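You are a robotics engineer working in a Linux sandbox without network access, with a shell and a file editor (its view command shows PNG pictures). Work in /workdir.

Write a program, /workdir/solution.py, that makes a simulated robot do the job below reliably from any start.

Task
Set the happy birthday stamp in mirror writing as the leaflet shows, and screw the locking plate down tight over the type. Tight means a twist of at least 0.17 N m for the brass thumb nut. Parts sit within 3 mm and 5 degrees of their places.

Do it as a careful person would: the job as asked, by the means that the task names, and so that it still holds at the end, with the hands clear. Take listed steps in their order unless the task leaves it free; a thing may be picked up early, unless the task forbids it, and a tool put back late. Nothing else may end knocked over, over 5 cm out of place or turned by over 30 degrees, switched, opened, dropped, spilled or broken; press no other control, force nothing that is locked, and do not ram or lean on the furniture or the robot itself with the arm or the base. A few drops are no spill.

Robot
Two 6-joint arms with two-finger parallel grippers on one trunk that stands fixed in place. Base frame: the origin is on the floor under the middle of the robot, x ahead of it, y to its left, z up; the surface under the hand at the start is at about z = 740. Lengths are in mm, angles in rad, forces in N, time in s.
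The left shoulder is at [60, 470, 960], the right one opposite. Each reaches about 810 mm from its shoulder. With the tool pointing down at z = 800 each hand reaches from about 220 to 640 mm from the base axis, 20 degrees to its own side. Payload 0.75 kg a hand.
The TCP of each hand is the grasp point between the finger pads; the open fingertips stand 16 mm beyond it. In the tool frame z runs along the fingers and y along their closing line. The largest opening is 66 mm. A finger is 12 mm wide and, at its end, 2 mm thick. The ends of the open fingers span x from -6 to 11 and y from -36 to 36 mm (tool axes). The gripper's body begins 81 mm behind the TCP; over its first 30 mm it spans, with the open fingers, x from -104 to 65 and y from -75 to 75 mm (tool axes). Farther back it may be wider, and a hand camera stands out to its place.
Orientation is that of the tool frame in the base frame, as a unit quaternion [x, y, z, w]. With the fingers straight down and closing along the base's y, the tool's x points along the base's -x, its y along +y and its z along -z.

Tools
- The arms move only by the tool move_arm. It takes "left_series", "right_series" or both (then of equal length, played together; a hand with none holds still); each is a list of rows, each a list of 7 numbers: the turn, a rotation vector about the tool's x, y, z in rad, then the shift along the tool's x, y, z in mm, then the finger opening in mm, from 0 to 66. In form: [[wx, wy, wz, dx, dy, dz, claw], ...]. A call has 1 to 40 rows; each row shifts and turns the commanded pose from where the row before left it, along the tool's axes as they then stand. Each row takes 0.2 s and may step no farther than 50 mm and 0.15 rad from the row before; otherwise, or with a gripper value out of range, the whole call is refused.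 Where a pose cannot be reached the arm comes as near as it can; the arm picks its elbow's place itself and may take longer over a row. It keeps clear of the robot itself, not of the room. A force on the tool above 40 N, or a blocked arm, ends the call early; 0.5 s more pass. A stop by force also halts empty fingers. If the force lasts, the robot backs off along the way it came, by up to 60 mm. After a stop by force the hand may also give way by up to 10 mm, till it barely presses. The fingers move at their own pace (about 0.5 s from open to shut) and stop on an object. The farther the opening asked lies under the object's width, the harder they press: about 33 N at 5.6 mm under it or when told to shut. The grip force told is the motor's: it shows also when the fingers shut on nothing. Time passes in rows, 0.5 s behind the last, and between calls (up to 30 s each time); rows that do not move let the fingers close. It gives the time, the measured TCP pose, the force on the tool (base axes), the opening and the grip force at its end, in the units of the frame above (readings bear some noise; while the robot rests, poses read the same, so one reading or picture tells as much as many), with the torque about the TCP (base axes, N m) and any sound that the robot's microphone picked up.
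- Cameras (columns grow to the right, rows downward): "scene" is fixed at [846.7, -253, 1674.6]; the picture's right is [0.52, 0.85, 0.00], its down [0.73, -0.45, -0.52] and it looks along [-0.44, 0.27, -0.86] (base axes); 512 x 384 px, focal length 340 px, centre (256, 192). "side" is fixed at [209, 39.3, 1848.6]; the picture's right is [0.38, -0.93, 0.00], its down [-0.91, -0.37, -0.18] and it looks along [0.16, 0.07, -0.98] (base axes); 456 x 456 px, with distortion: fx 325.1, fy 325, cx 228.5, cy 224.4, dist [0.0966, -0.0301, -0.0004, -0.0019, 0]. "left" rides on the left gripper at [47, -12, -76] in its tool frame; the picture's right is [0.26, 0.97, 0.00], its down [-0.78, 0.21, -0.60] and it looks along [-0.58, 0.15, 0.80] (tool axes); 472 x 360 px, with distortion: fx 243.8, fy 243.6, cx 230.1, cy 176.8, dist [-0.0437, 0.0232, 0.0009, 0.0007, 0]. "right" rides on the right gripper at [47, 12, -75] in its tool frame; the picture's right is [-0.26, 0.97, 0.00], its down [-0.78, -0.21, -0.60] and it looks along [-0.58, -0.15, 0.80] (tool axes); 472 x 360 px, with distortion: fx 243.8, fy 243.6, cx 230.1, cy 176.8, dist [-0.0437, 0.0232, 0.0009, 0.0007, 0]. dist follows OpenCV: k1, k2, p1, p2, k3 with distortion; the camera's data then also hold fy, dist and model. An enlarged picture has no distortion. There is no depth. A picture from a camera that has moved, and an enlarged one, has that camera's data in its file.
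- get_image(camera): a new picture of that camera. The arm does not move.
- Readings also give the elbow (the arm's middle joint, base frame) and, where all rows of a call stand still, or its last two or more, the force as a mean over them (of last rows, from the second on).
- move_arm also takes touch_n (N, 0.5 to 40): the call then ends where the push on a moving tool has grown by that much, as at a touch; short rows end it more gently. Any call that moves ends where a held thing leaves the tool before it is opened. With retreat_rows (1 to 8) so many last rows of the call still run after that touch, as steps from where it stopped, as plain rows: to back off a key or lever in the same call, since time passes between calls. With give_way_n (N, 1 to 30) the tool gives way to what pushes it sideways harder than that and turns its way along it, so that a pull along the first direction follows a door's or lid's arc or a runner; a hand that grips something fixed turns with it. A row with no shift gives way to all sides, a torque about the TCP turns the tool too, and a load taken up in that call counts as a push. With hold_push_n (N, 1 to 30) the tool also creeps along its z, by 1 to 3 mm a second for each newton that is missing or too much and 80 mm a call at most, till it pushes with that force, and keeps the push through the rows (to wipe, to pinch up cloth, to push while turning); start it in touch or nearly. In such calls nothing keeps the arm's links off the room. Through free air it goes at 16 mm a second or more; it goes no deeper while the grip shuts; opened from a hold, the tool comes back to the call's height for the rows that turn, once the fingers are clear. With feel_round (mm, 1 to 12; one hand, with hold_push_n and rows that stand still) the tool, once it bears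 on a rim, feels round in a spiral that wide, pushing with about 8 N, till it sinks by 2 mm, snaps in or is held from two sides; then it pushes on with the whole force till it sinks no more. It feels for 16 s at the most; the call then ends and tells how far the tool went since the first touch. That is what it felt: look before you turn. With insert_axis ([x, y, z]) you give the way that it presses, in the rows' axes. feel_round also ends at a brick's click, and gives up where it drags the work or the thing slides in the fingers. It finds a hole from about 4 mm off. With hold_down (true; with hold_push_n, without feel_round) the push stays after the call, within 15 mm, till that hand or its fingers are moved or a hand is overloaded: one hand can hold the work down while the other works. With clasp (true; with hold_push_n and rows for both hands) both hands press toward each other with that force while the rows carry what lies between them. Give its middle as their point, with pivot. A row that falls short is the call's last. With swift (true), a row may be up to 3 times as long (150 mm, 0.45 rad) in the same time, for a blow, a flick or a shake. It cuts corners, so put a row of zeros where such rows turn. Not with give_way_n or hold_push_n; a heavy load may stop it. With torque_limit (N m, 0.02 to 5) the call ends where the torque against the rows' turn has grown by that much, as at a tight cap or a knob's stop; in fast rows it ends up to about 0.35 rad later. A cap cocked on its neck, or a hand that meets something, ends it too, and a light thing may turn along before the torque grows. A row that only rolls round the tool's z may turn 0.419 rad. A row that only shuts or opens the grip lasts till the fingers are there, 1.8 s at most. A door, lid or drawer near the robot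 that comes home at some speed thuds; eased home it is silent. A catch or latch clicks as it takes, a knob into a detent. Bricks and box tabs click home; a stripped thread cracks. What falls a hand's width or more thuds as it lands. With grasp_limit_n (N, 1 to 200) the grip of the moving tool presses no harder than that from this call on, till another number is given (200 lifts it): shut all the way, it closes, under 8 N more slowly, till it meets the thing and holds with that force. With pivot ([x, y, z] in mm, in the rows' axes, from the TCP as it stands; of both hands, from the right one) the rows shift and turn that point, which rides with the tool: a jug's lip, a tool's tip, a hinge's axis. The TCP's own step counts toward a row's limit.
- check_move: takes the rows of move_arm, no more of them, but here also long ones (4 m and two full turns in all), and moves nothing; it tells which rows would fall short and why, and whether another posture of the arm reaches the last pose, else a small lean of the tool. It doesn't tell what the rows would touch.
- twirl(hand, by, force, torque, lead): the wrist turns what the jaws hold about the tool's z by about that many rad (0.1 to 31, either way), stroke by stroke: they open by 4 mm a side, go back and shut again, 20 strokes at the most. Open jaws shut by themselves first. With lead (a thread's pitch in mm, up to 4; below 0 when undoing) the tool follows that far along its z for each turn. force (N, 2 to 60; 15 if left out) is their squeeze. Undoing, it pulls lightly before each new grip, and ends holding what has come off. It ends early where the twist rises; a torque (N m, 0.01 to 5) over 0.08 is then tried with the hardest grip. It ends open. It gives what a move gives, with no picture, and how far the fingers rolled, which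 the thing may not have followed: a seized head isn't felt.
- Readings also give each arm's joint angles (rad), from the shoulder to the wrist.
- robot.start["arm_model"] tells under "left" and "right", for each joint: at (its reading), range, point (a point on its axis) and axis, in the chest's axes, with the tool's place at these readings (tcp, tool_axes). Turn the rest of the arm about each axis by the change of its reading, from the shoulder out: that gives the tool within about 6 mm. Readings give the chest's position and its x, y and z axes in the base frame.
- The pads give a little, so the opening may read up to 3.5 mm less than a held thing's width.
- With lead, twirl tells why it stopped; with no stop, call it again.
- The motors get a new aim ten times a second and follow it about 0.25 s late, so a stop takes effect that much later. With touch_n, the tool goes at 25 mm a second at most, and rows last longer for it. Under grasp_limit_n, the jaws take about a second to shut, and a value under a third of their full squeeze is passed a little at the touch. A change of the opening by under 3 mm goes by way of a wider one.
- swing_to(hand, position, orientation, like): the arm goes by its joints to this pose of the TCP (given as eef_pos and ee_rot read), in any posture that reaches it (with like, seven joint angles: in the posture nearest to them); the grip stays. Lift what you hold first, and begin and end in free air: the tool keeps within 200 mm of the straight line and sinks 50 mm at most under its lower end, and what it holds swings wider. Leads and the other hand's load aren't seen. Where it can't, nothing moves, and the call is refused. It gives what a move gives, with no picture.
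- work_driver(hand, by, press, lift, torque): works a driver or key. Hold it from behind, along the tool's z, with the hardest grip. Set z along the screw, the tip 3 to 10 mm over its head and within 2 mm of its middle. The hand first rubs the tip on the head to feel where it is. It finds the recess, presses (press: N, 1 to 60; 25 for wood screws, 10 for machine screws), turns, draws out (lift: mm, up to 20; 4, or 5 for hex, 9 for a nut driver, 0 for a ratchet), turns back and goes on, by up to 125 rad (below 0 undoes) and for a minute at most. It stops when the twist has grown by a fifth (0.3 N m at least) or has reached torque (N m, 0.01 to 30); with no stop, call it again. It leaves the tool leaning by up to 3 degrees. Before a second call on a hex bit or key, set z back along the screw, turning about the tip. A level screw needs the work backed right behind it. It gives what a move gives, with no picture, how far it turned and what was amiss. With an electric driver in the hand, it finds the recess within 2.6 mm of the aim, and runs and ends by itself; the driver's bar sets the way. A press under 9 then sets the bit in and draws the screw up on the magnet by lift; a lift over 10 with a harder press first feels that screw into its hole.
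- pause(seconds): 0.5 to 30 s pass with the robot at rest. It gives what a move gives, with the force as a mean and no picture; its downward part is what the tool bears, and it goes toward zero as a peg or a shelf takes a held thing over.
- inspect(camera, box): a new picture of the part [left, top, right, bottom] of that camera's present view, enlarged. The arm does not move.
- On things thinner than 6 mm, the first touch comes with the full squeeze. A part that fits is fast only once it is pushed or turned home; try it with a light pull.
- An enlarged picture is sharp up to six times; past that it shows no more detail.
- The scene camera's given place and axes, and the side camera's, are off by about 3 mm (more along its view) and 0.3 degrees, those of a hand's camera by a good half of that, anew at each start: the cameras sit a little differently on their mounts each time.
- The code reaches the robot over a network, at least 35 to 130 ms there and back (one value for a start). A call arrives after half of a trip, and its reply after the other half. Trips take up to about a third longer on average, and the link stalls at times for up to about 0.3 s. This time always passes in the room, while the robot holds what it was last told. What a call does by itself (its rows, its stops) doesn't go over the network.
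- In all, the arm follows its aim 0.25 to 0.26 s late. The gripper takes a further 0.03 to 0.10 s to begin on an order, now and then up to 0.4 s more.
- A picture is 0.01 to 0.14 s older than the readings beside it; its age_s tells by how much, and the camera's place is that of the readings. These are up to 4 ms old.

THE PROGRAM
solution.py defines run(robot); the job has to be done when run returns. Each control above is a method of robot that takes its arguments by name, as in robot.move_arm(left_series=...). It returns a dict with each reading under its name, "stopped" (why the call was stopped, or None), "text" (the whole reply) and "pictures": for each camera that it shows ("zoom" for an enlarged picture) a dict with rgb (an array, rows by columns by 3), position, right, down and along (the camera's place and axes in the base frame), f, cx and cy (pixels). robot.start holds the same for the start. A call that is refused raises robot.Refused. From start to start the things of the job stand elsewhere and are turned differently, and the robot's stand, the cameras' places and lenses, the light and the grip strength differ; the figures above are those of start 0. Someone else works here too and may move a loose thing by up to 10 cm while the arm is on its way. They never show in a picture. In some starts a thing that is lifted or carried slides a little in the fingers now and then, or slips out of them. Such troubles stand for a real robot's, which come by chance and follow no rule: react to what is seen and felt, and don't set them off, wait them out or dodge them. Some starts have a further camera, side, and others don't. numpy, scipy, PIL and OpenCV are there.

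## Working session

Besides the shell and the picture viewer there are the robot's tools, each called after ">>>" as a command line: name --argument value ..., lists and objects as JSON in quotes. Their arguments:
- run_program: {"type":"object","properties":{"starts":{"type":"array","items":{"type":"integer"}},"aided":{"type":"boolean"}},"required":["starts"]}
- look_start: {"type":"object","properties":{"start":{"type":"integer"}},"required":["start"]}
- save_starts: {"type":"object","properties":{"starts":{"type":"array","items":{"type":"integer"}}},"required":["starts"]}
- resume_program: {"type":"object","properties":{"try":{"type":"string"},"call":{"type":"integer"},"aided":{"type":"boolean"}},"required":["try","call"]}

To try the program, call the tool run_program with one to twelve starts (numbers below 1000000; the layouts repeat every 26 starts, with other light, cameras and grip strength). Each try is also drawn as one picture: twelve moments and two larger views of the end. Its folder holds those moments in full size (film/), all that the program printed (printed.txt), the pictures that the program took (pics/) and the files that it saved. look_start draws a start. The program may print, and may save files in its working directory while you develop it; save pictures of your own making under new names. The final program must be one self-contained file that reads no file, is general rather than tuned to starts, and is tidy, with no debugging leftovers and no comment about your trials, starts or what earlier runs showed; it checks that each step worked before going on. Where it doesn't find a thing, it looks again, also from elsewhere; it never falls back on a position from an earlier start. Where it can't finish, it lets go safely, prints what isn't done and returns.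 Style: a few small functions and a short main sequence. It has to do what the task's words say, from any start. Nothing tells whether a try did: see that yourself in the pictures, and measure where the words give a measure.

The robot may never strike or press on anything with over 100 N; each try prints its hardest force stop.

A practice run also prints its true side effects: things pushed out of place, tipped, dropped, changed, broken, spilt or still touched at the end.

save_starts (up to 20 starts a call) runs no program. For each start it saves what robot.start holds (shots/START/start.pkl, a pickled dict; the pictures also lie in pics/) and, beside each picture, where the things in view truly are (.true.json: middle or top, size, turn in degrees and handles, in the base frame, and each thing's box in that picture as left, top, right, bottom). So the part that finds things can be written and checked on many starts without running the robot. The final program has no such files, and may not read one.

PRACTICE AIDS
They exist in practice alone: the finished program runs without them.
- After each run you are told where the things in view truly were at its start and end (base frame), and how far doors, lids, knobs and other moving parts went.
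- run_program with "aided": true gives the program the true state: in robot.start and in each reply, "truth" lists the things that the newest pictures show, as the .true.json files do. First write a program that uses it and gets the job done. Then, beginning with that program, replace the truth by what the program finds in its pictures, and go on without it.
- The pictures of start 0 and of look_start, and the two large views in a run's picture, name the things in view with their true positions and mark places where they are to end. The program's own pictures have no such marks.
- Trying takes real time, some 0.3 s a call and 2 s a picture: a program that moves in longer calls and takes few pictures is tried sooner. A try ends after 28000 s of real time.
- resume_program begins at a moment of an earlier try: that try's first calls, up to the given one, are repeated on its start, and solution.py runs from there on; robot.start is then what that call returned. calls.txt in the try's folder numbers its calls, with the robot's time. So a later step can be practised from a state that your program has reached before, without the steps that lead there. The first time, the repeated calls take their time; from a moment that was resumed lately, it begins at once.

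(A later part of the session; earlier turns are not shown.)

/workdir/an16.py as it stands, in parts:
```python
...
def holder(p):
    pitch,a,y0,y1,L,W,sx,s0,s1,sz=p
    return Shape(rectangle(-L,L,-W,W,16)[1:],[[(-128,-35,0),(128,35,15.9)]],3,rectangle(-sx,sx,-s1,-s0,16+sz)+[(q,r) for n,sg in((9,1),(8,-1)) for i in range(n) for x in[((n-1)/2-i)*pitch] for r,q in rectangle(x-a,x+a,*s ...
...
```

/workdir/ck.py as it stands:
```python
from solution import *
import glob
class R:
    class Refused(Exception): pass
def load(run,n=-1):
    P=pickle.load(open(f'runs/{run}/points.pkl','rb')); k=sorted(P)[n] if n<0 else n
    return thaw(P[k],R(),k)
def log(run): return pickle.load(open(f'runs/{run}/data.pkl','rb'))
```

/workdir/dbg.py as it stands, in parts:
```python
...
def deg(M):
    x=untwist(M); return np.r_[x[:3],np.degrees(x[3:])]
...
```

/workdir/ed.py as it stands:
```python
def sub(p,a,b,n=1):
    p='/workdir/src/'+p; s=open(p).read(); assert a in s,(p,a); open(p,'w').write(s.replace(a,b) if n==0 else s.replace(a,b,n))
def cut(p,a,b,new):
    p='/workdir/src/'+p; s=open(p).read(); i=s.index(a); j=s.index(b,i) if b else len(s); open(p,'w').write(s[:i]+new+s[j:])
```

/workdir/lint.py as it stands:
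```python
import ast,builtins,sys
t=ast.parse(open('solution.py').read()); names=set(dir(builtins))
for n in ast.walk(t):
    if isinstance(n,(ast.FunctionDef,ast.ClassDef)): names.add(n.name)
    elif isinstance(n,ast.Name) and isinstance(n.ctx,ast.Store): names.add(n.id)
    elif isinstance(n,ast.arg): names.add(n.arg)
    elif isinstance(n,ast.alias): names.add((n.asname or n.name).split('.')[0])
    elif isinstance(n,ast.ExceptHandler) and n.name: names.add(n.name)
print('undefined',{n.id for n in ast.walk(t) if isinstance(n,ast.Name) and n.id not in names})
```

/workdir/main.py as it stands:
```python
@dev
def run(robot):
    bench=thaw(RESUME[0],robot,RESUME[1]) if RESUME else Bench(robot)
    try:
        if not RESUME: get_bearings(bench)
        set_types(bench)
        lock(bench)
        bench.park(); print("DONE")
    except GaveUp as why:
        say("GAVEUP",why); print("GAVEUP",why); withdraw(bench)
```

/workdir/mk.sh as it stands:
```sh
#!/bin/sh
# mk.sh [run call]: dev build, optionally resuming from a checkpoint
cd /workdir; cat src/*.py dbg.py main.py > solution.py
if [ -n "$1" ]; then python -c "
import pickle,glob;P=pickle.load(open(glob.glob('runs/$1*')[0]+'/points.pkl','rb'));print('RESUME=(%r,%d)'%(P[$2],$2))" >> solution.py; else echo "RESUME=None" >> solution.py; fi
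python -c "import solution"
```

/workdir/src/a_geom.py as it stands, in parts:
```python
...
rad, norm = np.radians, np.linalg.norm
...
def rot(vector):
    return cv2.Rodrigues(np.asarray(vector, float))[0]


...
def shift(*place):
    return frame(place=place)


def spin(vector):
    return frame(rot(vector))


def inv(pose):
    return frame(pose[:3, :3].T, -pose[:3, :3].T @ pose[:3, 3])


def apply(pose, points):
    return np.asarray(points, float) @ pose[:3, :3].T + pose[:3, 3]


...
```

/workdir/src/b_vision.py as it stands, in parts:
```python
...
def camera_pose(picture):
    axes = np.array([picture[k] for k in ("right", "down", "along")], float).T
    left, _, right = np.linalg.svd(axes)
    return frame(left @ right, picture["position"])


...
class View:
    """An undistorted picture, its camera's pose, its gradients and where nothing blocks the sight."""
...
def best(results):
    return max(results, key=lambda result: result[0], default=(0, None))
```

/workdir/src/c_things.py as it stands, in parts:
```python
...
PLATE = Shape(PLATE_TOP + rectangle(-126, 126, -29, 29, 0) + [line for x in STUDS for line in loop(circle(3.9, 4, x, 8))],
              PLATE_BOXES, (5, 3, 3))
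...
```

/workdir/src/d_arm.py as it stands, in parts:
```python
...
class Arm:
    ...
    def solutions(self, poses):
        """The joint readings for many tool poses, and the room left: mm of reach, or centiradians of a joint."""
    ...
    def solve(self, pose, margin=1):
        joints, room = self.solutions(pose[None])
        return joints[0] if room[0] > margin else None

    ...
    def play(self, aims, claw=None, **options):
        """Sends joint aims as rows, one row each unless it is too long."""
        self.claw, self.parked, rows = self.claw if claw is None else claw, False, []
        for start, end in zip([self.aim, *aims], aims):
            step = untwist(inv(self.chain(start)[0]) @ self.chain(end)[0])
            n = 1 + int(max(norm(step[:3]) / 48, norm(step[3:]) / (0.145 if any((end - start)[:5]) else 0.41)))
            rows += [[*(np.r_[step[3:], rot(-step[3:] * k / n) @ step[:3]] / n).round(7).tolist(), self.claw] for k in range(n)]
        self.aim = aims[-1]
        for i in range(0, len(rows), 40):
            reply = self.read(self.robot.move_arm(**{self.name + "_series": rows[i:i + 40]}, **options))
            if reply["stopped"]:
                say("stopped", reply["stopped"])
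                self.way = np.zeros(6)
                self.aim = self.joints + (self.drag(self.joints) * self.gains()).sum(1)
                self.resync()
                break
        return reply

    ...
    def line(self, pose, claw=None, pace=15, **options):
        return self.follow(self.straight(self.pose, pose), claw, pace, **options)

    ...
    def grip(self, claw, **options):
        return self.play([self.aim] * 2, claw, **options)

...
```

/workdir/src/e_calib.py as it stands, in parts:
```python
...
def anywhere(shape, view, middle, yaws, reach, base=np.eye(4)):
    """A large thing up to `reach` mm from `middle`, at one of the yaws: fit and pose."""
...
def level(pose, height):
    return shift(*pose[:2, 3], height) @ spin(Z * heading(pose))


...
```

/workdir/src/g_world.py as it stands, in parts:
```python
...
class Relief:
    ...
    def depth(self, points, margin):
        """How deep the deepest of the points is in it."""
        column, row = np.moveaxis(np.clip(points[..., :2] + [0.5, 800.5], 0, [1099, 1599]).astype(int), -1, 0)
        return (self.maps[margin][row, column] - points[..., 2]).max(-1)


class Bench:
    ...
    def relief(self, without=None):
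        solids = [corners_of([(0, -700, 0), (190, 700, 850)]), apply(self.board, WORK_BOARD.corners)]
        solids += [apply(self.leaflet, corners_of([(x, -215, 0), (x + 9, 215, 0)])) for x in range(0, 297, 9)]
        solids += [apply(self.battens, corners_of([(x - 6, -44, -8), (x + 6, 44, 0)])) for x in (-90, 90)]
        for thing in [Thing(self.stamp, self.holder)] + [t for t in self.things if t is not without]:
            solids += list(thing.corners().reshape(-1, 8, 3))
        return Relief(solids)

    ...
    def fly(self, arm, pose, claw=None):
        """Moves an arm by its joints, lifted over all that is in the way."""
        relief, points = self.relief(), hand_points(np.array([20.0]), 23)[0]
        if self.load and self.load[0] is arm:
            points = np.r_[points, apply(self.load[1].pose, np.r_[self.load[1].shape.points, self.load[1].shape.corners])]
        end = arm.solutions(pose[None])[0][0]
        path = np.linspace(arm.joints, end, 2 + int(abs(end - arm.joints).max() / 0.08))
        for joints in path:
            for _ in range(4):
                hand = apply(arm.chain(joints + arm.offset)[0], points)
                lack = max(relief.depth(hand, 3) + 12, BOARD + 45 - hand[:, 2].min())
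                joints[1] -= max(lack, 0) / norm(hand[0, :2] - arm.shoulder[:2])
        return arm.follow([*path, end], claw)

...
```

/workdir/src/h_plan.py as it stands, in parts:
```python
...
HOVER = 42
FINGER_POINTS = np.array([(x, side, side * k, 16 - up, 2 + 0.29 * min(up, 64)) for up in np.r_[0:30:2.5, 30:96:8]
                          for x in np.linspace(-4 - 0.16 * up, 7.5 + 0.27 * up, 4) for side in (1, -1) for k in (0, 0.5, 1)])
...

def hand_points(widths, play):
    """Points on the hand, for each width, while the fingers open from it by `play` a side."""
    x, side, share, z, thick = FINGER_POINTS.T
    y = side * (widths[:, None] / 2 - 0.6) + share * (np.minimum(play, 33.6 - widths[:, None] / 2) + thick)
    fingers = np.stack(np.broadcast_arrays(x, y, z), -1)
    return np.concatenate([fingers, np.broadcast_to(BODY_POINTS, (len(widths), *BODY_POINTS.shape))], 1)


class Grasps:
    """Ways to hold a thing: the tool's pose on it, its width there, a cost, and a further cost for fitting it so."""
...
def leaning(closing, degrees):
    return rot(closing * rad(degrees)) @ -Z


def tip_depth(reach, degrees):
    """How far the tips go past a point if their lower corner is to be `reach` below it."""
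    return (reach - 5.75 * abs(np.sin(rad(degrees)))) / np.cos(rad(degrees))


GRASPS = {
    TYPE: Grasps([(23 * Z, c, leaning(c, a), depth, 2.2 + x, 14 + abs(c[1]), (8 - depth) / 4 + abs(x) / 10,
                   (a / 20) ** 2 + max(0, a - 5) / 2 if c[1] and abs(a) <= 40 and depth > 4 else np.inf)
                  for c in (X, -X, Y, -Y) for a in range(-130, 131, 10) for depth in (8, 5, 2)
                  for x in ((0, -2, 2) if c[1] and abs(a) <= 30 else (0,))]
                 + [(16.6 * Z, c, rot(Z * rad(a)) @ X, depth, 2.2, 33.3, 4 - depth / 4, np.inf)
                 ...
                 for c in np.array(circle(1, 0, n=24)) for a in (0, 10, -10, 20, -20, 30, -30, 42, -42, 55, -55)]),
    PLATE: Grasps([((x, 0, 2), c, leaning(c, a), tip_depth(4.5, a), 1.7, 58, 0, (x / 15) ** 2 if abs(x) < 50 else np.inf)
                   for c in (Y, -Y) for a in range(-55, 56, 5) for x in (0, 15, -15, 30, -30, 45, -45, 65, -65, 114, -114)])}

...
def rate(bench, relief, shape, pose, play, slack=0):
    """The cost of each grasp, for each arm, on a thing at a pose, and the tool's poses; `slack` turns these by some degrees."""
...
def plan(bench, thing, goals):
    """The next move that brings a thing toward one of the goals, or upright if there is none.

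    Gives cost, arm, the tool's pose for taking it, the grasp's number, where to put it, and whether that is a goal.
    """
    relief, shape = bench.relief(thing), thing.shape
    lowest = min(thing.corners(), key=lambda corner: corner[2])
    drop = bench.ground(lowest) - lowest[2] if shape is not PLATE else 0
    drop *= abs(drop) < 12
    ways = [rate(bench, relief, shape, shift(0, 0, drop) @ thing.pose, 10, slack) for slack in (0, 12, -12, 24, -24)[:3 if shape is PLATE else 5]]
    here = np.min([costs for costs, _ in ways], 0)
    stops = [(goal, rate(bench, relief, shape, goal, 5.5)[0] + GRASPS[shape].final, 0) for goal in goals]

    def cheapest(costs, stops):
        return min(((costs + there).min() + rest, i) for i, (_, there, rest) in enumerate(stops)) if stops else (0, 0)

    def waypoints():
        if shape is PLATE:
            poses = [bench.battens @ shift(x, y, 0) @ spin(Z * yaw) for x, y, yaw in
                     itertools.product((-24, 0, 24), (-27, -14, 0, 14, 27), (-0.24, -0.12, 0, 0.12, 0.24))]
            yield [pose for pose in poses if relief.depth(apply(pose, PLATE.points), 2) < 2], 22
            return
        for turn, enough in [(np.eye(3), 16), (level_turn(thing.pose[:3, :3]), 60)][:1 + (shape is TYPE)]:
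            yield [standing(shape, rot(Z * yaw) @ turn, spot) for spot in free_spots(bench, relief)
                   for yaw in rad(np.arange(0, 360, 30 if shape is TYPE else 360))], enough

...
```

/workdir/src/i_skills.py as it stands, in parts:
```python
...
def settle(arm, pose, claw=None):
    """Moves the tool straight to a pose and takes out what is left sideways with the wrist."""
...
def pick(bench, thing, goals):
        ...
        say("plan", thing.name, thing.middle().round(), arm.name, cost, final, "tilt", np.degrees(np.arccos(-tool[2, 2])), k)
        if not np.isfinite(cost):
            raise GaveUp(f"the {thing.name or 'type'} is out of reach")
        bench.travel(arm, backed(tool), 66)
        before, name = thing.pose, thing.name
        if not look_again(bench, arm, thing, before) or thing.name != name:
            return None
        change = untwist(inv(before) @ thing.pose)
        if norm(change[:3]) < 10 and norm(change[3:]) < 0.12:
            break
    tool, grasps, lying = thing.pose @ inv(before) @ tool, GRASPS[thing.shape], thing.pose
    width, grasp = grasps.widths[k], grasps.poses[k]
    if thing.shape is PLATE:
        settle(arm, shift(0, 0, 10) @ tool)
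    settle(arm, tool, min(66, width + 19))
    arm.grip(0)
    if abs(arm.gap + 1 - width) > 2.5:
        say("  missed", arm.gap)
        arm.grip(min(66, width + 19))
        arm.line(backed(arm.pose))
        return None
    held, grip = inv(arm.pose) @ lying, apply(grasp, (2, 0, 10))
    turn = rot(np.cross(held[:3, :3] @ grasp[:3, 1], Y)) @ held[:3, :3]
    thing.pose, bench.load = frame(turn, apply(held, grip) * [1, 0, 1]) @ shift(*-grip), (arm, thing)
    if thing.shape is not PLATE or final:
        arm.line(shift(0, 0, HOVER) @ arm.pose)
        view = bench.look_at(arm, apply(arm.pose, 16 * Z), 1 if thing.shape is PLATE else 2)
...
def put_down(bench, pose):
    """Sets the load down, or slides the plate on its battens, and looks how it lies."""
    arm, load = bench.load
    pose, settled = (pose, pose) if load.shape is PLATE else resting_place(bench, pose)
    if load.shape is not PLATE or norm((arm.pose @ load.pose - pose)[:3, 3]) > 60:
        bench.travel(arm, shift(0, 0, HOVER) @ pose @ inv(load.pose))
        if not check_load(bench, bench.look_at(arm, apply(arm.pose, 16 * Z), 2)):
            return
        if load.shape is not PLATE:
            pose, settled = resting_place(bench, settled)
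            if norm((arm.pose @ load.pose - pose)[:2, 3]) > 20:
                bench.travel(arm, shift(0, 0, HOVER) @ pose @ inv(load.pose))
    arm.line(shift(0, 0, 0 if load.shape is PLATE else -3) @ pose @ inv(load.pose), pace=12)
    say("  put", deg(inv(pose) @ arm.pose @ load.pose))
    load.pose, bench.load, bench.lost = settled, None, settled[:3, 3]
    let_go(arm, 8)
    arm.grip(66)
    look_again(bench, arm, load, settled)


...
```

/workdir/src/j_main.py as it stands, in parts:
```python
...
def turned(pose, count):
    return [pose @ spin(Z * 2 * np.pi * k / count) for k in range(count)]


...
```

```bash
cd /workdir; ./mk.sh; cat > an33.py <<'E'
from ck import *
b=load('029_start1')
p=[t for t in b.things if t.shape is PLATE][0]
print(deg(p.pose),deg(b.battens),deg(b.holder),deg(b.board))
rel=b.relief(p)
G=GRASPS[PLATE]
for slack in (0,12,-12,24,-24):
    c,tools=rate(b,rel,PLATE,p.pose,10,slack)
    for i,arm in enumerate(b.arms):
        r0=arm.solutions(tools)[1]; r1=arm.solutions(shift(0,0,HOVER)@tools)[1]
        r=np.minimum(r0,r1); k=np.argmax(r)
        print(slack,arm.name,np.isfinite(c[i]).sum(),c[i].min().round(1),'room',r[k].round(1),r0.max().round(1),G.poses[k][:3,3].round(),np.degrees(np.arccos(-tools[k][2,2])).round())
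E
python an33.py; ls shots/1; python - <<'E'
import pickle,json,glob
for s in list(range(20)):
    j=json.load(open(glob.glob(f'/workdir/shots/{s}/pics/*scene.true.json')[0]))
    if s==0: print(str(j)[:600])
E
```

```text
[645.7   35.76 757.     0.     0.    89.78] [645.7   35.76 757.     0.     0.    89.78] [530.45  44.25 747.44   0.     0.   -87.6 ] [543.08  33.72 749.     0.     0.    -0.18]
0 right 0 inf room -24.1 -24.1 [-128.    0.   10.] 55.0
0 left 0 inf room -14.8 -14.8 [122.   0.  15.] 40.0
12 right 0 inf room -59.0 -59.0 [-128.    0.   10.] 55.0
12 left 0 inf room 1.3 1.3 [125.   0.  13.] 50.0
-12 right 0 inf room -12.9 -12.9 [-126.    0.   13.] 55.0
-12 left 0 inf room -39.4 -39.4 [126.   0.  12.] 45.0
24 right 0 inf room -89.6 -89.6 [-124.    0.   13.] 35.0
24 left 23 13.2 room 13.4 13.4 [125.   0.  13.] 50.0
-24 right 4 16.3 room 3.2 3.2 [-126.    0.   13.] 55.0
-24 left 0 inf room -63.3 -61.7 [120.   0.  14.] 20.0
pics
start.pkl
{'time_s': 0.0, 'things': [{'name': 'greeting stamp holder', 'centre': [410.0, -15.0, 768.0], 'size': [260.0, 72.0, 38.0], 'yaw': -90.0, 'tilt': 0, 'foot_top_z': [749.0, 787.0], 'box': [205, 180, 290, 237]}, {'name': 'leaf type', 'centre': [345.0, 86.0, 766.0], 'size': [14.0, 22.0, 34.0], 'yaw': -137.0, 'tilt': 0, 'foot_top_z': [749.0, 783.0], 'box': [262, 172, 268, 182]}, {'name': 'flower type', 'centre': [418.0, 324.0, 766.0], 'size': [14.0, 22.0, 34.0], 'yaw': 56.0, 'tilt': 0, 'foot_top_z': [749.0, 783.0], 'box': [335, 157, 341, 167]}, {'name': 'letter h type', 'centre': [508.0, 321.0, 766.
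```

```bash
cd /workdir; cat > an33.py <<'E'
from ck import *
b=load('029_start1')
p=[t for t in b.things if t.shape is PLATE][0]
rel=b.relief(p)
G=GRASPS[PLATE]
arm=b.arms[1]
print(arm.limits, arm.shoulder)
for dx in (0,-20,-35):
 for slack in (0,12):
    c,tools=rate(b,rel,PLATE,shift(dx,0,0)@p.pose,10,slack)
    j,r0=arm.solutions(tools)
    for name,m in (('end',~np.isfinite(G.final)),('mid',np.isfinite(G.final))):
        k=np.flatnonzero(m)[np.argmax(r0[m])]
        w=tools[k][:3,3]-199.7*tools[k][:3,2]-arm.shoulder
        print(dx,slack,name,r0[k].round(1),G.poses[k][:3,3].round(),np.degrees(np.arccos(-tools[k][2,2])).round(),j[k],norm(w).round(),c[1,k].round(1))
E
python an33.py; grep -n -A14 "plan plate" runs/029_start19/log.txt | cut -c1-150 | head -40
```

```text
[[-3.05 -1.82  0.03 -3.05 -1.83 -3.05]
 [ 3.05  1.22  3.11  3.05  2.2   3.05]] [ 60. 470. 960.]
0 0 end -14.8 [122.   0.  15.] 40.0 [ 0.31  1.34  0.38  0.7   1.28 -1.46] 616.0 inf
0 0 mid -24.9 [59.  0. 10.] 55.0 [0.35 1.41 0.38 0.99 1.19 1.56] 628.0 inf
0 12 end 1.3 [125.   0.  13.] 50.0 [ 0.29  1.18  0.8   0.98  0.96 -1.63] 579.0 inf
0 12 mid -13.1 [57.  0. 13.] 55.0 [ 0.38  1.32  0.55  1.03  0.94 -1.52] 596.0 inf
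-20 0 end -5.7 [124.   0.  14.] 45.0 [ 0.3   1.25  0.6   0.83  1.19 -1.6 ] 593.0 inf
-20 0 mid -16.7 [55.  0. 14.] 45.0 [ 0.41  1.36  0.38  0.78  1.19 -1.43] 616.0 inf
-20 12 end 10.4 [124.   0.  14.] 45.0 [ 0.32  1.09  0.94  0.91  0.91 -1.59] 565.0 6.1
-20 12 mid -0.8 [57.  0. 13.] 55.0 [ 0.39  1.2   0.8   1.12  0.87 -1.67] 578.0 inf
-35 0 end 3.7 [125.   0.  12.] 40.0 [0.32 1.15 0.76 0.75 1.12 1.55] 582.0 5.0
-35 0 mid -12.8 [57.  0. 13.] 55.0 [ 0.38  1.32  0.56  1.03  1.12 -1.65] 596.0 inf
-35 12 end 16.2 [124.   0.  14.] 45.0 [ 0.33  1.03  1.06  0.95  0.87 -1.65] 550.0 5.2
-35 12 mid 6.0 [56.  0. 13.] 50.0 [ 0.42  1.13  0.9   1.02  0.83 -1.6 ] 569.0 75.6
303:[156 t809 c426] plan plate [588. 104. 759.] left 7.60 True tilt 30.00 188
304-[157 t816 c428]   hover 0.80 [-11.05   1.49   0.89  -0.63   0.77   0.3 ]
305:[157 t816 c428] plan plate [587.  93. 760.] left 7.69 True tilt 30.77 188
306-[158 t818 c430]   hover 0.79 [-1.23  0.53  0.35 -0.2  -0.3  -0.15]
307-[158 t820 c431]   settle [-0.63 -0.26  2.  ]
308-[158 t822 c432]   settle [-1.56 -0.58  0.9 ]
309-[158 t826 c436]   held 0.70 [-0.66 -0.68 -1.33 -0.2  -0.56  0.02] 58.50
310-[159 t828 c438]   held 0.65 [-0.17  0.11 -0.12 -0.25 -0.18 -0.04] 58.40
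311-[159 t828 c438]   holder 0.72 [-0.64  1.58  0.73 -0.06  0.26  0.31]
312-[159 t828 c438]    load [ 0.09  2.5  33.09  0.08 -0.43 -0.4 ]
313-[160 t830 c440]   held 0.66 [-0.04 -0.05  0.13 -0.06 -0.03 -0.01] 58.40
314-[160 t830 c440]   holder 0.72 [ 0.13 -0.16  0.17  0.02 -0.02  0.01]
315-[160 t830 c440]    load [ 0.96  1.73 24.96  0.01 -0.24 -0.33]
316-[161 t834 c442]   held 0.66 [ 0.06 -0.16  2.31  0.39  7.69 -0.26] 58.40
317-[161 t834 c442]   holder 0.67 [-1.    0.39 -0.3   0.15  0.24 -0.15]
318-[161 t834 c442]    load [-0.3  -1.02 14.99  0.14  7.7   0.15]
319-[162 t839 c444]   held 0.51 [ -1.29   0.21  -2.2   -0.11 -10.09   0.47] 58.40
```

```bash
cd /workdir; cat > an34.py <<'E'
from ck import *
import json
out={}
for s in range(20):
    st=pickle.load(open(f'shots/{s}/start.pkl','rb'))
    j=json.load(open(glob.glob(f'shots/{s}/pics/*scene.true.json')[0]))
    h=j['things'][0]
    vs=[View(st['pictures'][n],camera_pose(st['pictures'][n])) for n in ('scene','side') if n in st['pictures']]
    f=best(anywhere(PLATE,v,np.array([585.,20,757]),np.arange(0,180,2.5),160) for v in vs)
    print(s,h['centre'][:2],h['yaw'],round(f[0],2),deg(f[1])[[0,1,5]].round())
    out[s]=(h['centre'][:2],h['yaw'],f[1])
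pickle.dump(out,open('plates.pkl','wb'))
E
python an34.py
```

```text
0 [410.0, -15.0] -90.0 0.89 [536. -15.  90.]
1 [510.0, 35.0] -90.0 0.84 [645.  37.  90.]
2 [460.0, 35.0] -90.0 0.8 [585.  38.  90.]
3 [460.0, 35.0] -90.0 0.84 [595.  31.  90.]
4 [460.0, 35.0] -90.0 0.79 [598.  36.  90.]
5 [410.0, -15.0] -90.0 0.88 [541. -15.  90.]
6 [460.0, 35.0] -90.0 0.83 [591.  34.  90.]
7 [397.0, -36.0] -101.0 0.81 [590. -18.  90.]
8 [460.0, -15.0] -90.0 0.87 [578. -22.  90.]
9 [422.0, 3.0] 92.0 0.67 [558. -26.  89.]
10 [460.0, -15.0] -90.0 0.85 [584. -14.  90.]
11 [445.0, 13.0] -90.0 0.87 [580.  13.  90.]
12 [416.0, -36.0] -40.0 0.79 [596. -14.  90.]
13 [460.0, -15.0] -90.0 0.82 [596. -16.  90.]
14 [460.0, -15.0] -90.0 0.76 [590. -18.  90.]
15 [482.0, 100.0] 88.0 0.84 [588. -10.  90.]
16 [410.0, -15.0] -90.0 0.88 [534.  -7.  90.]
17 [460.0, 85.0] -90.0 0.88 [590.  85.  90.]
18 [460.0, 35.0] -90.0 0.77 [596.  31.  90.]
19 [460.0, 85.0] -90.0 0.78 [590.  79.  90.]
```

```bash
cd /workdir; cat > an33.py <<'E'
from ck import *
b=load('029_start1')
p=[t for t in b.things if t.shape is PLATE][0]
b.holder=shift(505,40,749)@spin(-Z*np.pi/2)
rel=b.relief(p)
G=GRASPS[PLATE]
goals=[b.holder@g for g in turned(shift(0,0,21),2)]
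there=np.min([rate(b,rel,PLATE,g,5.5)[0]+G.final for g in goals],0)
print('there',there.min(1))
for dy in (0,24):
  for dx in (0,-14,-21,-27,-33):
    row=[]
    for yaw in (-24,-18,-12,0,12,15,18,21,24,28):
        pose=shift(dx,dy,0)@p.pose@spin(Z*rad(yaw))
        c=rate(b,rel,PLATE,pose,10)[0]+there
        row.append(c.min())
    print(dy,dx,np.round(row))
P=pickle.load(open('plates.pkl','rb'))
for s,(h,yaw,pl) in P.items():
    b.holder=shift(min(h[0]+10,505),h[1],749)@spin(Z*rad(yaw)); p.pose=b.battens=level(pl,757); b.board=shift(*(pl[:2,3]-[95,0]),749); b.leaflet=shift(pl[0,3]+90,pl[1,3],749)@spin(-Y*rad(60))
    b.things=[p]
    rel=b.relief(p)
    goals=[b.holder@g for g in turned(shift(0,0,21),2)]
    there=np.min([rate(b,rel,PLATE,g,5.5)[0]+G.final for g in goals],0)
    c=rate(b,rel,PLATE,p.pose,10)[0]+there
    a,k=np.unravel_index(c.argmin(),c.shape)
    r=plan(b,p,goals)
    print(s,pl[:2,3].round(),c.min(1).round(1),(k%253)//11*5-55,G.poses[k][0,3].round(),'plan',round(r[0],1),r[5],(r[3]%253)//11*5-55)
E
python an33.py
```

```text
there [6.11 2.73]
0 0 [inf inf inf inf inf inf 20. 18. 14. 13.]
0 -14 [inf inf inf inf inf 19. 14. 13. 12. 12.]
0 -21 [145.  inf  inf  inf  19.  15.  14.  12.  10.  10.]
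0 -27 [23. inf inf inf 16. 14. 11. 10. 10.  9.]
0 -33 [142.  inf  inf  inf  15.  11.  10.  10.   9.   8.]
24 0 [inf inf inf inf inf 23. 15. 13. 12. 10.]
24 -14 [inf inf inf inf 19. 13. 11. 10. 10.  9.]
24 -21 [inf inf inf inf 14. 11. 10. 10.  9.  8.]
24 -27 [inf inf inf inf 12. 10.  9.  9.  8.  8.]
24 -33 [inf inf inf inf 10.  9.  8.  8.  8.  7.]
0 [536. -15.] [7.1 9.7] 30 -24.0 plan 7.1 True 30
1 [645.  37.] [inf inf] -55 -12.0 plan 28.8 False -45
2 [585.  38.] [ inf 17.3] 35 55.0 plan 10.5 True 35
3 [595.  31.] [inf inf] -55 -12.0 plan 12.7 True -40
4 [598.  36.] [inf inf] -55 -12.0 plan 12.4 True 40
5 [541. -15.] [ 7.7 11.1] 30 -24.0 plan 7.7 True 30
6 [591.  34.] [inf inf] -55 -12.0 plan 11.5 True 40
7 [590. -18.] [inf inf] -55 -12.0 plan 13.6 True -45
8 [578. -22.] [18.1  inf] 40 -56.0 plan 11.0 True 35
9 [558. -26.] [8.7 inf] 35 -25.0 plan 8.6 True 35
10 [584. -14.] [inf inf] -55 -12.0 plan 12.5 True 40
11 [580.  13.] [inf inf] -55 -12.0 plan 11.9 True 40
12 [596. -14.] [inf inf] -55 -12.0 plan 22.4 False 30
13 [596. -16.] [inf inf] -55 -12.0 plan 16.3 True -45
14 [590. -18.] [inf inf] -55 -12.0 plan 13.5 True -45
15 [588. -10.] [inf inf] -55 -12.0 plan 18.1 True -50
16 [534.  -7.] [7.6 8.4] 30 -24.0 plan 7.6 True 30
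17 [590.  85.] [inf  9.] 35 25.0 plan 8.2 True 30
18 [596.  31.] [inf inf] -55 -12.0 plan 13.1 True -45
19 [590.  79.] [inf 9.4] 35 25.0 plan 8.6 True 35
```

```bash
cd /workdir; python - <<'E'
from ed import *
sub('h_plan.py','''    PLATE: Grasps([((x, 0, 2), c, leaning(c, a), tip_depth(4.5, a), 1.7, 58, 0, (x / 15) ** 2 if abs(x) < 50 else np.inf)
                   for c in (Y, -Y) for a in range(-55, 56, 5) for x in (0, 15, -15, 30, -30, 45, -45, 65, -65, 114, -114)])}''',
'''    PLATE: Grasps([((x, 0, 2), c, leaning(c, a), tip_depth(4.5, a), 1.7, 58, 0, (x / 15) ** 2)
                   for c in (Y, -Y) for a in range(-50, 51, 5) for x in range(-30, 31, 10)]
                  + [((x, y, 2), roll @ c, roll @ leaning(c, a), tip_depth(4.5, a), 1.7, 5.3, 2, np.inf)
                     for y in (27, -27) for roll in (rot(-X * np.sign(y) * rad(r)) for r in (12, 18, 24))
                     for c in (Y, -Y) for a in range(-30, 31, 10) for x in (0, 30, -30, 55, -55)])}''')
sub('h_plan.py','''def hand_points(widths, play):
    """Points on the hand, for each width, while the fingers open from it by `play` a side."""
    x, side, share, z, thick = FINGER_POINTS.T
    y = side * (widths[:, None] / 2 - 0.6) + share * (np.minimum(play, 33.6 - widths[:, None] / 2) + thick)
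''','''def opening(width, play):
    return np.minimum(width + 2 * np.minimum(play, width + 1), 66)


def hand_points(widths, play):
    """Points on the hand, for each width, while the fingers open from it by `play` a side."""
    x, side, share, z, thick = FINGER_POINTS.T
    y = side * (widths[:, None] / 2 - 0.6) + share * ((opening(widths, play) - widths)[:, None] / 2 + 0.3 + thick)
''')
sub('g_world.py','hand_points(np.array([20.0]), 23)[0]','hand_points(np.array([22.0]), 22)[0]')
sub('h_plan.py','for slack in (0, 12, -12, 24, -24)[:3 if shape is PLATE else 5]]','for slack in (0, 12, -12, 24, -24)[:1 if shape is PLATE else 5]]')
sub('h_plan.py','''itertools.product((-24, 0, 24), (-27, -14, 0, 14, 27), (-0.24, -0.12, 0, 0.12, 0.24))]
            yield [pose for pose in poses if relief.depth(apply(pose, PLATE.points), 2) < 2], 22''','''itertools.product((-20, 0, 20), (-18, 0, 18), (-0.33, -0.22, -0.11, 0, 0.11, 0.22, 0.33))]
            yield [pose for pose in poses if relief.depth(apply(pose, PLATE.points), 2) < 2], 13''')
sub('i_skills.py','''        if norm(change[:3]) < 10 and norm(change[3:]) < 0.12:
            break
    tool, grasps, lying = thing.pose @ inv(before) @ tool, GRASPS[thing.shape], thing.pose
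''','''        tool = thing.pose @ inv(before) @ tool
        if norm(change[:3]) < 10 and norm(change[3:]) < 0.12 and arm.solve(tool, 0) is not None:
            break
    grasps, lying = GRASPS[thing.shape], thing.pose
''')
sub('i_skills.py','settle(arm, tool, min(66, width + 19))','settle(arm, tool, opening(width, 9.5))')
sub('i_skills.py','arm.grip(min(66, width + 19))','arm.grip(opening(width, 9.5))')
sub('i_skills.py','arm.line(shift(0, 0, 0 if load.shape is PLATE else -3) @ pose','arm.line(shift(0, 0, 1.5 if load.shape is PLATE else -3) @ pose')
sub('d_arm.py','self.claw if claw is None else claw, False, []','self.claw if claw is None else float(claw), False, []')
E
./mk.sh; cat > an33.py <<'E'
from ck import *
b=load('029_start1')
p=[t for t in b.things if t.shape is PLATE][0]
G=GRASPS[PLATE]
P=pickle.load(open('plates.pkl','rb'))
P[99]=([510,-15],-90,shift(645,-15,757)@spin(Z*np.pi/2))
P[98]=([510,85],-90,shift(650,85,757)@spin(Z*np.pi/2))
for s,(h,yaw,pl) in P.items():
    b.holder=shift(min(h[0]+10,505),h[1],749)@spin(Z*rad(yaw)); p.pose=b.battens=level(pl,757); b.board=shift(*(pl[:2,3]-[95,0]),749); b.leaflet=shift(pl[0,3]+90,pl[1,3],749)@spin(-Y*rad(60))
    b.things=[p]
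    goals=[b.holder@g for g in turned(shift(0,0,21),2)]
    txt=''
    for _ in range(3):
        t0=time.time();r=plan(b,p,goals); g=G.poses[r[3]]
        txt+=f" | {r[0]:.1f} {r[1].name} x{(g[:3,3]+12*g[:3,2])[0]:.0f} lean{np.degrees(np.arcsin(g[0,2])):.0f} roll{np.degrees(np.arcsin(g[2,1])):.0f} "+('' if r[5] else str(deg(inv(b.battens)@r[4])[[0,1,5]].round()))
        if r[5] or not np.isfinite(r[0]): break
        p.pose=r[4]
    print(s,pl[:2,3].round(),txt)
E
python an33.py
```

```text
0 [536. -15.]  | 6.9 right x-13 lean30 roll0 
1 [645.  37.]  | 31.6 left x58 lean-30 roll-12 [20. 18. 19.] | 10.3 left x23 lean-40 roll0 
2 [585.  38.]  | 22.3 left x57 lean-10 roll-12 [20.  0. 19.] | 5.6 left x13 lean-30 roll0 
3 [595.  31.]  | 23.5 left x57 lean-20 roll-12 [20. 18. 13.] | 6.1 left x13 lean-30 roll0 
4 [598.  36.]  | 22.7 left x57 lean-20 roll-12 [20. 18. 19.] | 5.4 left x13 lean-30 roll0 
5 [541. -15.]  | 7.5 right x-13 lean35 roll0 
6 [591.  34.]  | 22.7 left x57 lean-10 roll-12 [20. 18. 13.] | 5.6 left x13 lean-30 roll0 
7 [590. -18.]  | 23.2 right x-57 lean20 roll12 [-20.  18. -19.] | 5.7 right x-13 lean30 roll0 
8 [578. -22.]  | 23.0 right x-57 lean10 roll12 [-20.   0. -19.] | 5.9 right x-13 lean30 roll0 
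9 [558. -26.]  | 8.6 right x-13 lean35 roll0 
10 [584. -14.]  | 24.5 right x-57 lean20 roll12 [-20.   0. -19.] | 7.1 right x-10 lean35 roll0 
11 [580.  13.]  | 23.2 left x57 lean-20 roll-12 [20. 18. 13.] | 5.9 left x13 lean-30 roll0 
12 [596. -14.]  | 28.6 left x55 lean-30 roll12 [20. 18. 19.] | 8.9 left x23 lean-30 roll0 
13 [596. -16.]  | 24.2 right x-57 lean20 roll12 [-20.  18. -19.] | 6.3 right x-13 lean30 roll0 
14 [590. -18.]  | 24.1 right x-57 lean20 roll12 [-20.  18. -13.] | 6.6 right x-13 lean35 roll0 
15 [588. -10.]  | 30.6 right x-57 lean20 roll12 [-20.  18. -19.] | 12.9 right x-22 lean50 roll0 
16 [534.  -7.]  | 7.4 right x-13 lean35 roll0 
17 [590.  85.]  | 8.8 left x13 lean-35 roll0 
18 [596.  31.]  | 23.6 left x57 lean-20 roll-12 [20. 18. 13.] | 6.2 left x13 lean-30 roll0 
19 [590.  79.]  | 9.6 left x13 lean-40 roll0 
99 [645. -15.]  | 39.4 right x-58 lean30 roll18 [-20.  18. -19.] | 13.1 right x-33 lean40 roll0 
98 [650.  85.]  | 26.4 left x57 lean-20 roll-12 [20. 18. 19.] | 7.6 left x13 lean-35 roll0 
```

```bash
cd /workdir; python - <<'E'
from ed import *
sub('h_plan.py','itertools.product((-20, 0, 20), (-18, 0, 18),','itertools.product((-15, 0, 15), (-17, 0, 17),')
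E
./mk.sh; python an33.py | grep -E "^(1|15|99|12|4) "; python lint.py
```

```text
1 [645.  37.]  | 32.1 left x58 lean-30 roll-12 [15. 17. 19.] | 10.8 left x23 lean-40 roll0 
4 [598.  36.]  | 23.0 left x54 lean-20 roll12 [15. 17. 19.] | 5.6 left x13 lean-30 roll0 
12 [596. -14.]  | 29.4 left x58 lean-30 roll-12 [15. 17. 19.] | 9.9 left x13 lean-35 roll0 
15 [588. -10.]  | 30.7 right x-57 lean20 roll12 [-15.  17. -19.] | 13.0 right x-22 lean50 roll0 
99 [645. -15.]  | 40.3 right x-58 lean30 roll18 [-15.  17. -19.] | 14.1 right x-31 lean45 roll0 
undefined set()
```

>>> run_program --starts '[0,1,15,19,7,12]'

```text
start 0: the program ran to its end; ended at 660 s after 290 calls; force stops 0; side effects: none; picture: runs/030_start0/film.png
truly, at the start (base frame, mm): greeting stamp holder middle [410.0, -15.0, 768.0], turned -90.0 degrees; leaf type middle [345.0, 86.0, 766.0], turned -137.0 degrees; flower type middle [418.0, 324.0, 766.0], turned 56.0 degrees; letter h type middle [508.0, 321.0, 766.0], turned 2.0 degrees; letter a type middle [450.0, 377.0, 757.0], turned 92.0 degrees; letter p type middle [286.0, -76.0, 766.0], turned 42.0 degrees; letter p type middle [339.0, -137.0, 766.0], turned 25.0 degrees; letter y type middle [323.0, -293.0, 766.0], turned -84.0 degrees; flower type middle [400.0, 162.0, 766.0], turned 42.0 degrees; leaf type middle [628.0, 224.0, 755.0], turned -82.0 degrees; letter b type middle [504.0, -262.0, 766.0], turned 144.0 degrees; letter i type middle [481.0, -119.0, 766.0], turned -117.0 degrees; letter r type middle [250.0, 247.0, 757.0], turned 103.0 degrees; letter t type middle [497.0, 137.0, 766.0], turned 172.0 degrees; letter h type middle [281.0, -127.0, 766.0], turned 63.0 degrees; letter d type middle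 [284.0, 67.0, 766.0], turned 171.0 degrees
truly, at the end (base frame, mm): greeting stamp holder middle [407.0, -21.0, 768.0], turned -90.0 degrees; leaf type middle [424.0, -89.0, 778.0], turned -90.0 degrees; flower type middle [424.0, 30.0, 778.0], turned -90.0 degrees; letter h type middle [508.0, 321.0, 766.0], turned 2.0 degrees; letter a type middle [450.0, 377.0, 757.0], turned 92.0 degrees; letter p type middle [424.0, -4.0, 778.0], turned -90.0 degrees; letter p type middle [424.0, -21.0, 778.0], turned -90.0 degrees; letter y type middle [320.0, -243.0, 756.0], turned 134.0 degrees; flower type middle [424.0, -72.0, 778.0], turned -90.0 degrees; leaf type middle [628.0, 224.0, 755.0], turned -82.0 degrees; letter b type middle [504.0, -262.0, 766.0], turned 144.0 degrees; letter i type middle [481.0, -119.0, 766.0], turned -117.0 degrees; letter r type middle [250.0, 247.0, 757.0], turned 103.0 degrees; letter t type middle [497.0, 137.0, 766.0], turned 172.0 degrees; letter h type middle [424.0, -55.0, 778.0], turned 91.0 degrees; letter d type middle [284.0, 67.0, 766.0], turned 171.0 degrees
GAVEUP the type is out of reach
cpu 196 t 659.5

start 1: the program ran to its end; ended at 1574 s after 698 calls; force stops 0; side effects: none; picture: runs/030_start1/film.png
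truly, at the start (base frame, mm): greeting stamp holder middle [510.0, 35.0, 768.0], turned -90.0 degrees; leaf type middle [623.0, 234.0, 766.0], turned 100.0 degrees; flower type middle [640.0, 299.0, 766.0], turned -125.0 degrees; letter h type middle [581.0, 172.0, 766.0], turned -47.0 degrees; letter a type middle [520.0, 199.0, 766.0], turned 73.0 degrees; letter p type middle [422.0, 117.0, 766.0], turned 57.0 degrees; letter p type middle [356.0, 136.0, 757.0], turned -178.0 degrees; letter y type middle [421.0, 78.0, 766.0], turned -133.0 degrees; flower type middle [587.0, 275.0, 766.0], turned -27.0 degrees; leaf type middle [583.0, -27.0, 766.0], turned 102.0 degrees; letter b type middle [611.0, -349.0, 757.0], turned 178.0 degrees; letter i type middle [639.0, -238.0, 766.0], turned -131.0 degrees; letter r type middle [458.0, 436.0, 757.0], turned -43.0 degrees; letter t type middle [400.0, -232.0, 766.0], turned -40.0 degrees; letter h type middle [429.0, -114.0, 766.0], turned 119.0 degrees; letter d type middle [725.0, 298.0, 747.0], turned 38.0 degrees
truly, at the end (base frame, mm): greeting stamp holder middle [504.0, 51.0, 768.0], turned -93.0 degrees; leaf type middle [525.0, 118.0, 778.0], turned 87.0 degrees; flower type middle [524.0, 101.0, 778.0], turned 86.0 degrees; letter h type middle [519.0, 16.0, 778.0], turned 88.0 degrees; letter a type middle [520.0, 33.0, 778.0], turned -92.0 degrees; letter p type middle [522.0, 67.0, 778.0], turned -93.0 degrees; letter p type middle [521.0, 50.0, 778.0], turned -93.0 degrees; letter y type middle [523.0, 84.0, 778.0], turned -93.0 degrees; flower type middle [518.0, -1.0, 778.0], turned 88.0 degrees; leaf type middle [517.0, -18.0, 778.0], turned 87.0 degrees; letter b type middle [481.0,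 -8.0, 779.0], turned -93.0 degrees; letter i type middle [485.0, 9.0, 778.0], turned -94.0 degrees; letter r type middle [486.0, 26.0, 778.0], turned -93.0 degrees; letter t type middle [486.0, 43.0, 778.0], turned -94.0 degrees; letter h type middle [488.0, 60.0, 778.0], turned 86.0 degrees; letter d type middle [489.0, 77.0, 778.0], turned -93.0 degrees
GAVEUP the nut would not go into its place
cpu 412 t 1574.3

start 15: the program ran to its end; ended at 1237 s after 618 calls; force stops 2, the hardest at 47 N; side effects: none; picture: runs/030_start15/film.png
truly, at the start (base frame, mm): greeting stamp holder middle [482.0, 100.0, 768.0], turned 88.0 degrees; leaf type middle [380.0, 319.0, 766.0], turned 57.0 degrees; flower type middle [347.0, 197.0, 766.0], turned 89.0 degrees; letter h type middle [300.0, 71.0, 757.0], turned -144.0 degrees; letter a type middle [391.0, 204.0, 766.0], turned -114.0 degrees; letter p type middle [363.0, -74.0, 766.0], turned -115.0 degrees; letter p type middle [617.0, 354.0, 757.0], turned -73.0 degrees; letter y type middle [632.0, -197.0, 766.0], turned -125.0 degrees; flower type middle [365.0, 104.0, 766.0], turned -69.0 degrees; leaf type middle [532.0, 402.0, 757.0], turned 153.0 degrees; letter b type middle [615.0, -273.0, 766.0], turned -11.0 degrees; letter i type middle [430.0, -351.0, 766.0], turned 71.0 degrees; letter r type middle [403.0, 396.0, 757.0], turned 15.0 degrees; letter t type middle [304.0, -82.0, 757.0], turned -165.0 degrees; letter h type middle [571.0, -326.0, 766.0], turned -92.0 degrees; letter d type middle [558.0, 203.0, 766.0], turned 76.0 degrees
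truly, at the end (base frame, mm): greeting stamp holder middle [439.0, 131.0, 768.0], turned 79.0 degrees; leaf type middle [435.0, 201.0, 778.0], turned 79.0 degrees; flower type middle [432.0, 185.0, 778.0], turned 79.0 degrees; letter h type middle [428.0, 168.0, 778.0], turned 80.0 degrees; letter a type middle [425.0, 151.0, 778.0], turned 79.0 degrees; letter p type middle [419.0, 118.0, 778.0], turned 79.0 degrees; letter p type middle [422.0, 134.0, 778.0], turned 79.0 degrees; letter y type middle [416.0, 101.0, 778.0], turned 79.0 degrees; flower type middle [413.0, 84.0, 778.0], turned 79.0 degrees; leaf type middle [410.0, 68.0, 778.0], turned -101.0 degrees; letter b type middle [462.0, 188.0, 774.0], turned 79.0 degrees; letter i type middle [458.0, 171.0, 774.0], turned 80.0 degrees; letter r type middle [455.0, 155.0, 774.0], turned 80.0 degrees; letter t type middle [452.0, 138.0, 774.0], turned 79.0 degrees; letter h type middle [448.0, 121.0, 774.0], turned -100.0 degrees; letter d type middle [446.0, 105.0, 774.0], turned 79.0 degrees
GAVEUP a stud could not be gripped
cpu 246 t 1236.7

start 19: the program ran to its end; ended at 1219 s after 652 calls; force stops 0; side effects: none; picture: runs/030_start19/film.png
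truly, at the start (base frame, mm): greeting stamp holder middle [460.0, 85.0, 768.0], turned -90.0 degrees; leaf type middle [557.0, 315.0, 766.0], turned -24.0 degrees; flower type middle [398.0, 128.0, 766.0], turned -160.0 degrees; letter h type middle [628.0, 382.0, 766.0], turned 133.0 degrees; letter a type middle [389.0, 418.0, 766.0], turned 166.0 degrees; letter p type middle [406.0, -143.0, 766.0], turned -40.0 degrees; letter p type middle [660.0, 452.0, 757.0], turned 0.0 degrees; letter y type middle [563.0, -147.0, 766.0], turned 76.0 degrees; flower type middle [297.0, 57.0, 757.0], turned -36.0 degrees; leaf type middle [562.0, 385.0, 766.0], turned -46.0 degrees; letter b type middle [526.0, 40.0, 766.0], turned 38.0 degrees; letter i type middle [608.0, -159.0, 766.0], turned 9.0 degrees; letter r type middle [534.0, 158.0, 766.0], turned -145.0 degrees; letter t type middle [479.0, -142.0, 766.0], turned -102.0 degrees; letter h type middle [611.0, -119.0, 766.0], turned 22.0 degrees; letter d type middle [524.0, 473.0, 757.0], turned -62.0 degrees
truly, at the end (base frame, mm): greeting stamp holder middle [411.0, 76.0, 768.0], turned -105.0 degrees; leaf type middle [445.0, 138.0, 778.0], turned -105.0 degrees; flower type middle [414.0, 23.0, 778.0], turned 75.0 degrees; letter h type middle [419.0, 39.0, 778.0], turned 75.0 degrees; letter a type middle [423.0, 56.0, 778.0], turned -105.0 degrees; letter p type middle [432.0, 89.0, 778.0], turned -105.0 degrees; letter p type middle [427.0, 72.0, 778.0], turned -105.0 degrees; letter y type middle [410.0, 138.0, 778.0], turned -105.0 degrees; flower type middle [441.0, 121.0, 778.0], turned 75.0 degrees; leaf type middle [410.0, 6.0, 778.0], turned -105.0 degrees; letter b type middle [379.0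, 23.0, 778.0], turned -105.0 degrees; letter i type middle [384.0, 40.0, 778.0], turned 75.0 degrees; letter r type middle [388.0, 56.0, 778.0], turned -105.0 degrees; letter t type middle [392.0, 73.0, 778.0], turned -105.0 degrees; letter h type middle [397.0, 89.0, 778.0], turned -105.0 degrees; letter d type middle [401.0, 106.0, 778.0], turned -105.0 degrees
GAVEUP the nut would not go into its place
cpu 205 t 1218.8

start 7: the program ran to its end; ended at 1274 s after 669 calls; force stops 0; side effects: none; picture: runs/030_start7/film.png
truly, at the start (base frame, mm): greeting stamp holder middle [397.0, -36.0, 768.0], turned -101.0 degrees; leaf type middle [423.0, 270.0, 766.0], turned -135.0 degrees; flower type middle [458.0, 196.0, 766.0], turned -76.0 degrees; letter h type middle [317.0, 210.0, 757.0], turned -175.0 degrees; letter a type middle [329.0, 362.0, 757.0], turned -133.0 degrees; letter p type middle [548.0, -194.0, 766.0], turned -5.0 degrees; letter p type middle [436.0, 355.0, 747.0], turned -174.0 degrees; letter y type middle [527.0, 7.0, 766.0], turned -95.0 degrees; flower type middle [300.0, 81.0, 757.0], turned 43.0 degrees; leaf type middle [601.0, 223.0, 766.0], turned -50.0 degrees; letter b type middle [449.0, -341.0, 766.0], turned -23.0 degrees; letter i type middle [452.0, -232.0, 766.0], turned 127.0 degrees; letter r type middle [591.0, 286.0, 766.0], turned -21.0 degrees; letter t type middle [515.0, -142.0, 766.0], turned -178.0 degrees; letter h type middle [504.0, -390.0, 757.0], turned 12.0 degrees; letter d type middle [684.0, 259.0, 747.0], turned 51.0 degrees
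truly, at the end (base frame, mm): greeting stamp holder middle [366.0, -56.0, 768.0], turned -103.0 degrees; leaf type middle [367.0, -126.0, 778.0], turned 76.0 degrees; flower type middle [394.0, -11.0, 778.0], turned -104.0 degrees; letter h type middle [351.0, -44.0, 778.0], turned 76.0 degrees; letter a type middle [359.0, -11.0, 778.0], turned -104.0 degrees; letter p type middle [382.0, -60.0, 778.0], turned -104.0 degrees; letter p type middle [386.0, -43.0, 778.0], turned -104.0 degrees; letter y type middle [363.0, 5.0, 778.0], turned -103.0 degrees; flower type middle [370.0, -110.0, 778.0], turned 77.0 degrees; leaf type middle [398.0, 6.0, 778.0], turned -104.0 degrees; letter b type middle [336.0, -110.0, 778.0], turned -104.0 degrees; letter i type middle [339.0, -94.0, 778.0], turned -103.0 degrees; letter r type middle [343.0, -77.0, 778.0], turned -104.0 degrees; letter t type middle [347.0, -60.0, 778.0], turned -103.0 degrees; letter h type middle [374.0, -94.0, 778.0], turned 77.0 degrees; letter d type middle [355.0, -27.0, 778.0], turned -103.0 degrees
GAVEUP a stud could not be gripped
cpu 197 t 1274.2

start 12: the program ran to its end; ended at 1579 s after 757 calls; force stops 1, the hardest at 42 N; side effects: none; picture: runs/030_start12/film.png
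truly, at the start (base frame, mm): greeting stamp holder middle [416.0, -36.0, 768.0], turned -40.0 degrees; leaf type middle [335.0, 193.0, 766.0], turned 137.0 degrees; flower type middle [382.0, 170.0, 766.0], turned -16.0 degrees; letter h type middle [583.0, 297.0, 766.0], turned -108.0 degrees; letter a type middle [420.0, 317.0, 766.0], turned -71.0 degrees; letter p type middle [606.0, -235.0, 766.0], turned 129.0 degrees; letter p type middle [506.0, 320.0, 766.0], turned 100.0 degrees; letter y type middle [627.0, -180.0, 766.0], turned -152.0 degrees; flower type middle [629.0, 249.0, 766.0], turned 162.0 degrees; leaf type middle [586.0, 143.0, 766.0], turned -154.0 degrees; letter b type middle [332.0, -258.0, 766.0], turned 147.0 degrees; letter i type middle [394.0, -193.0, 766.0], turned 74.0 degrees; letter r type middle [633.0, 158.0, 766.0], turned 79.0 degrees; letter t type middle [496.0, -337.0, 766.0], turned -145.0 degrees; letter h type middle [517.0, -277.0, 766.0], turned 99.0 degrees; letter d type middle [557.0, 337.0, 757.0], turned 112.0 degrees
truly, at the end (base frame, mm): greeting stamp holder middle [424.0, -62.0, 768.0], turned -36.0 degrees; leaf type middle [379.0, -8.0, 778.0], turned -36.0 degrees; flower type middle [475.0, -79.0, 778.0], turned -36.0 degrees; letter h type middle [407.0, -71.0, 778.0], turned 144.0 degrees; letter a type middle [379.0, -50.0, 778.0], turned -36.0 degrees; letter p type middle [434.0, -48.0, 778.0], turned -36.0 degrees; letter p type middle [420.0, -38.0, 778.0], turned -36.0 degrees; letter y type middle [366.0, -41.0, 778.0], turned -36.0 degrees; flower type middle [393.0, -18.0, 778.0], turned 144.0 degrees; leaf type middle [484.0, -96.0, 774.0], turned -36.0 degrees; letter b type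 middle [461.0, -111.0, 778.0], turned -36.0 degrees; letter i type middle [448.0, -101.0, 778.0], turned -36.0 degrees; letter r type middle [434.0, -91.0, 778.0], turned -36.0 degrees; letter t type middle [421.0, -81.0, 778.0], turned -36.0 degrees; letter h type middle [458.0, -74.0, 774.0], turned -36.0 degrees; letter d type middle [393.0, -60.0, 778.0], turned -36.0 degrees
GAVEUP the plate would not go into its place
cpu 327 t 1578.8
```

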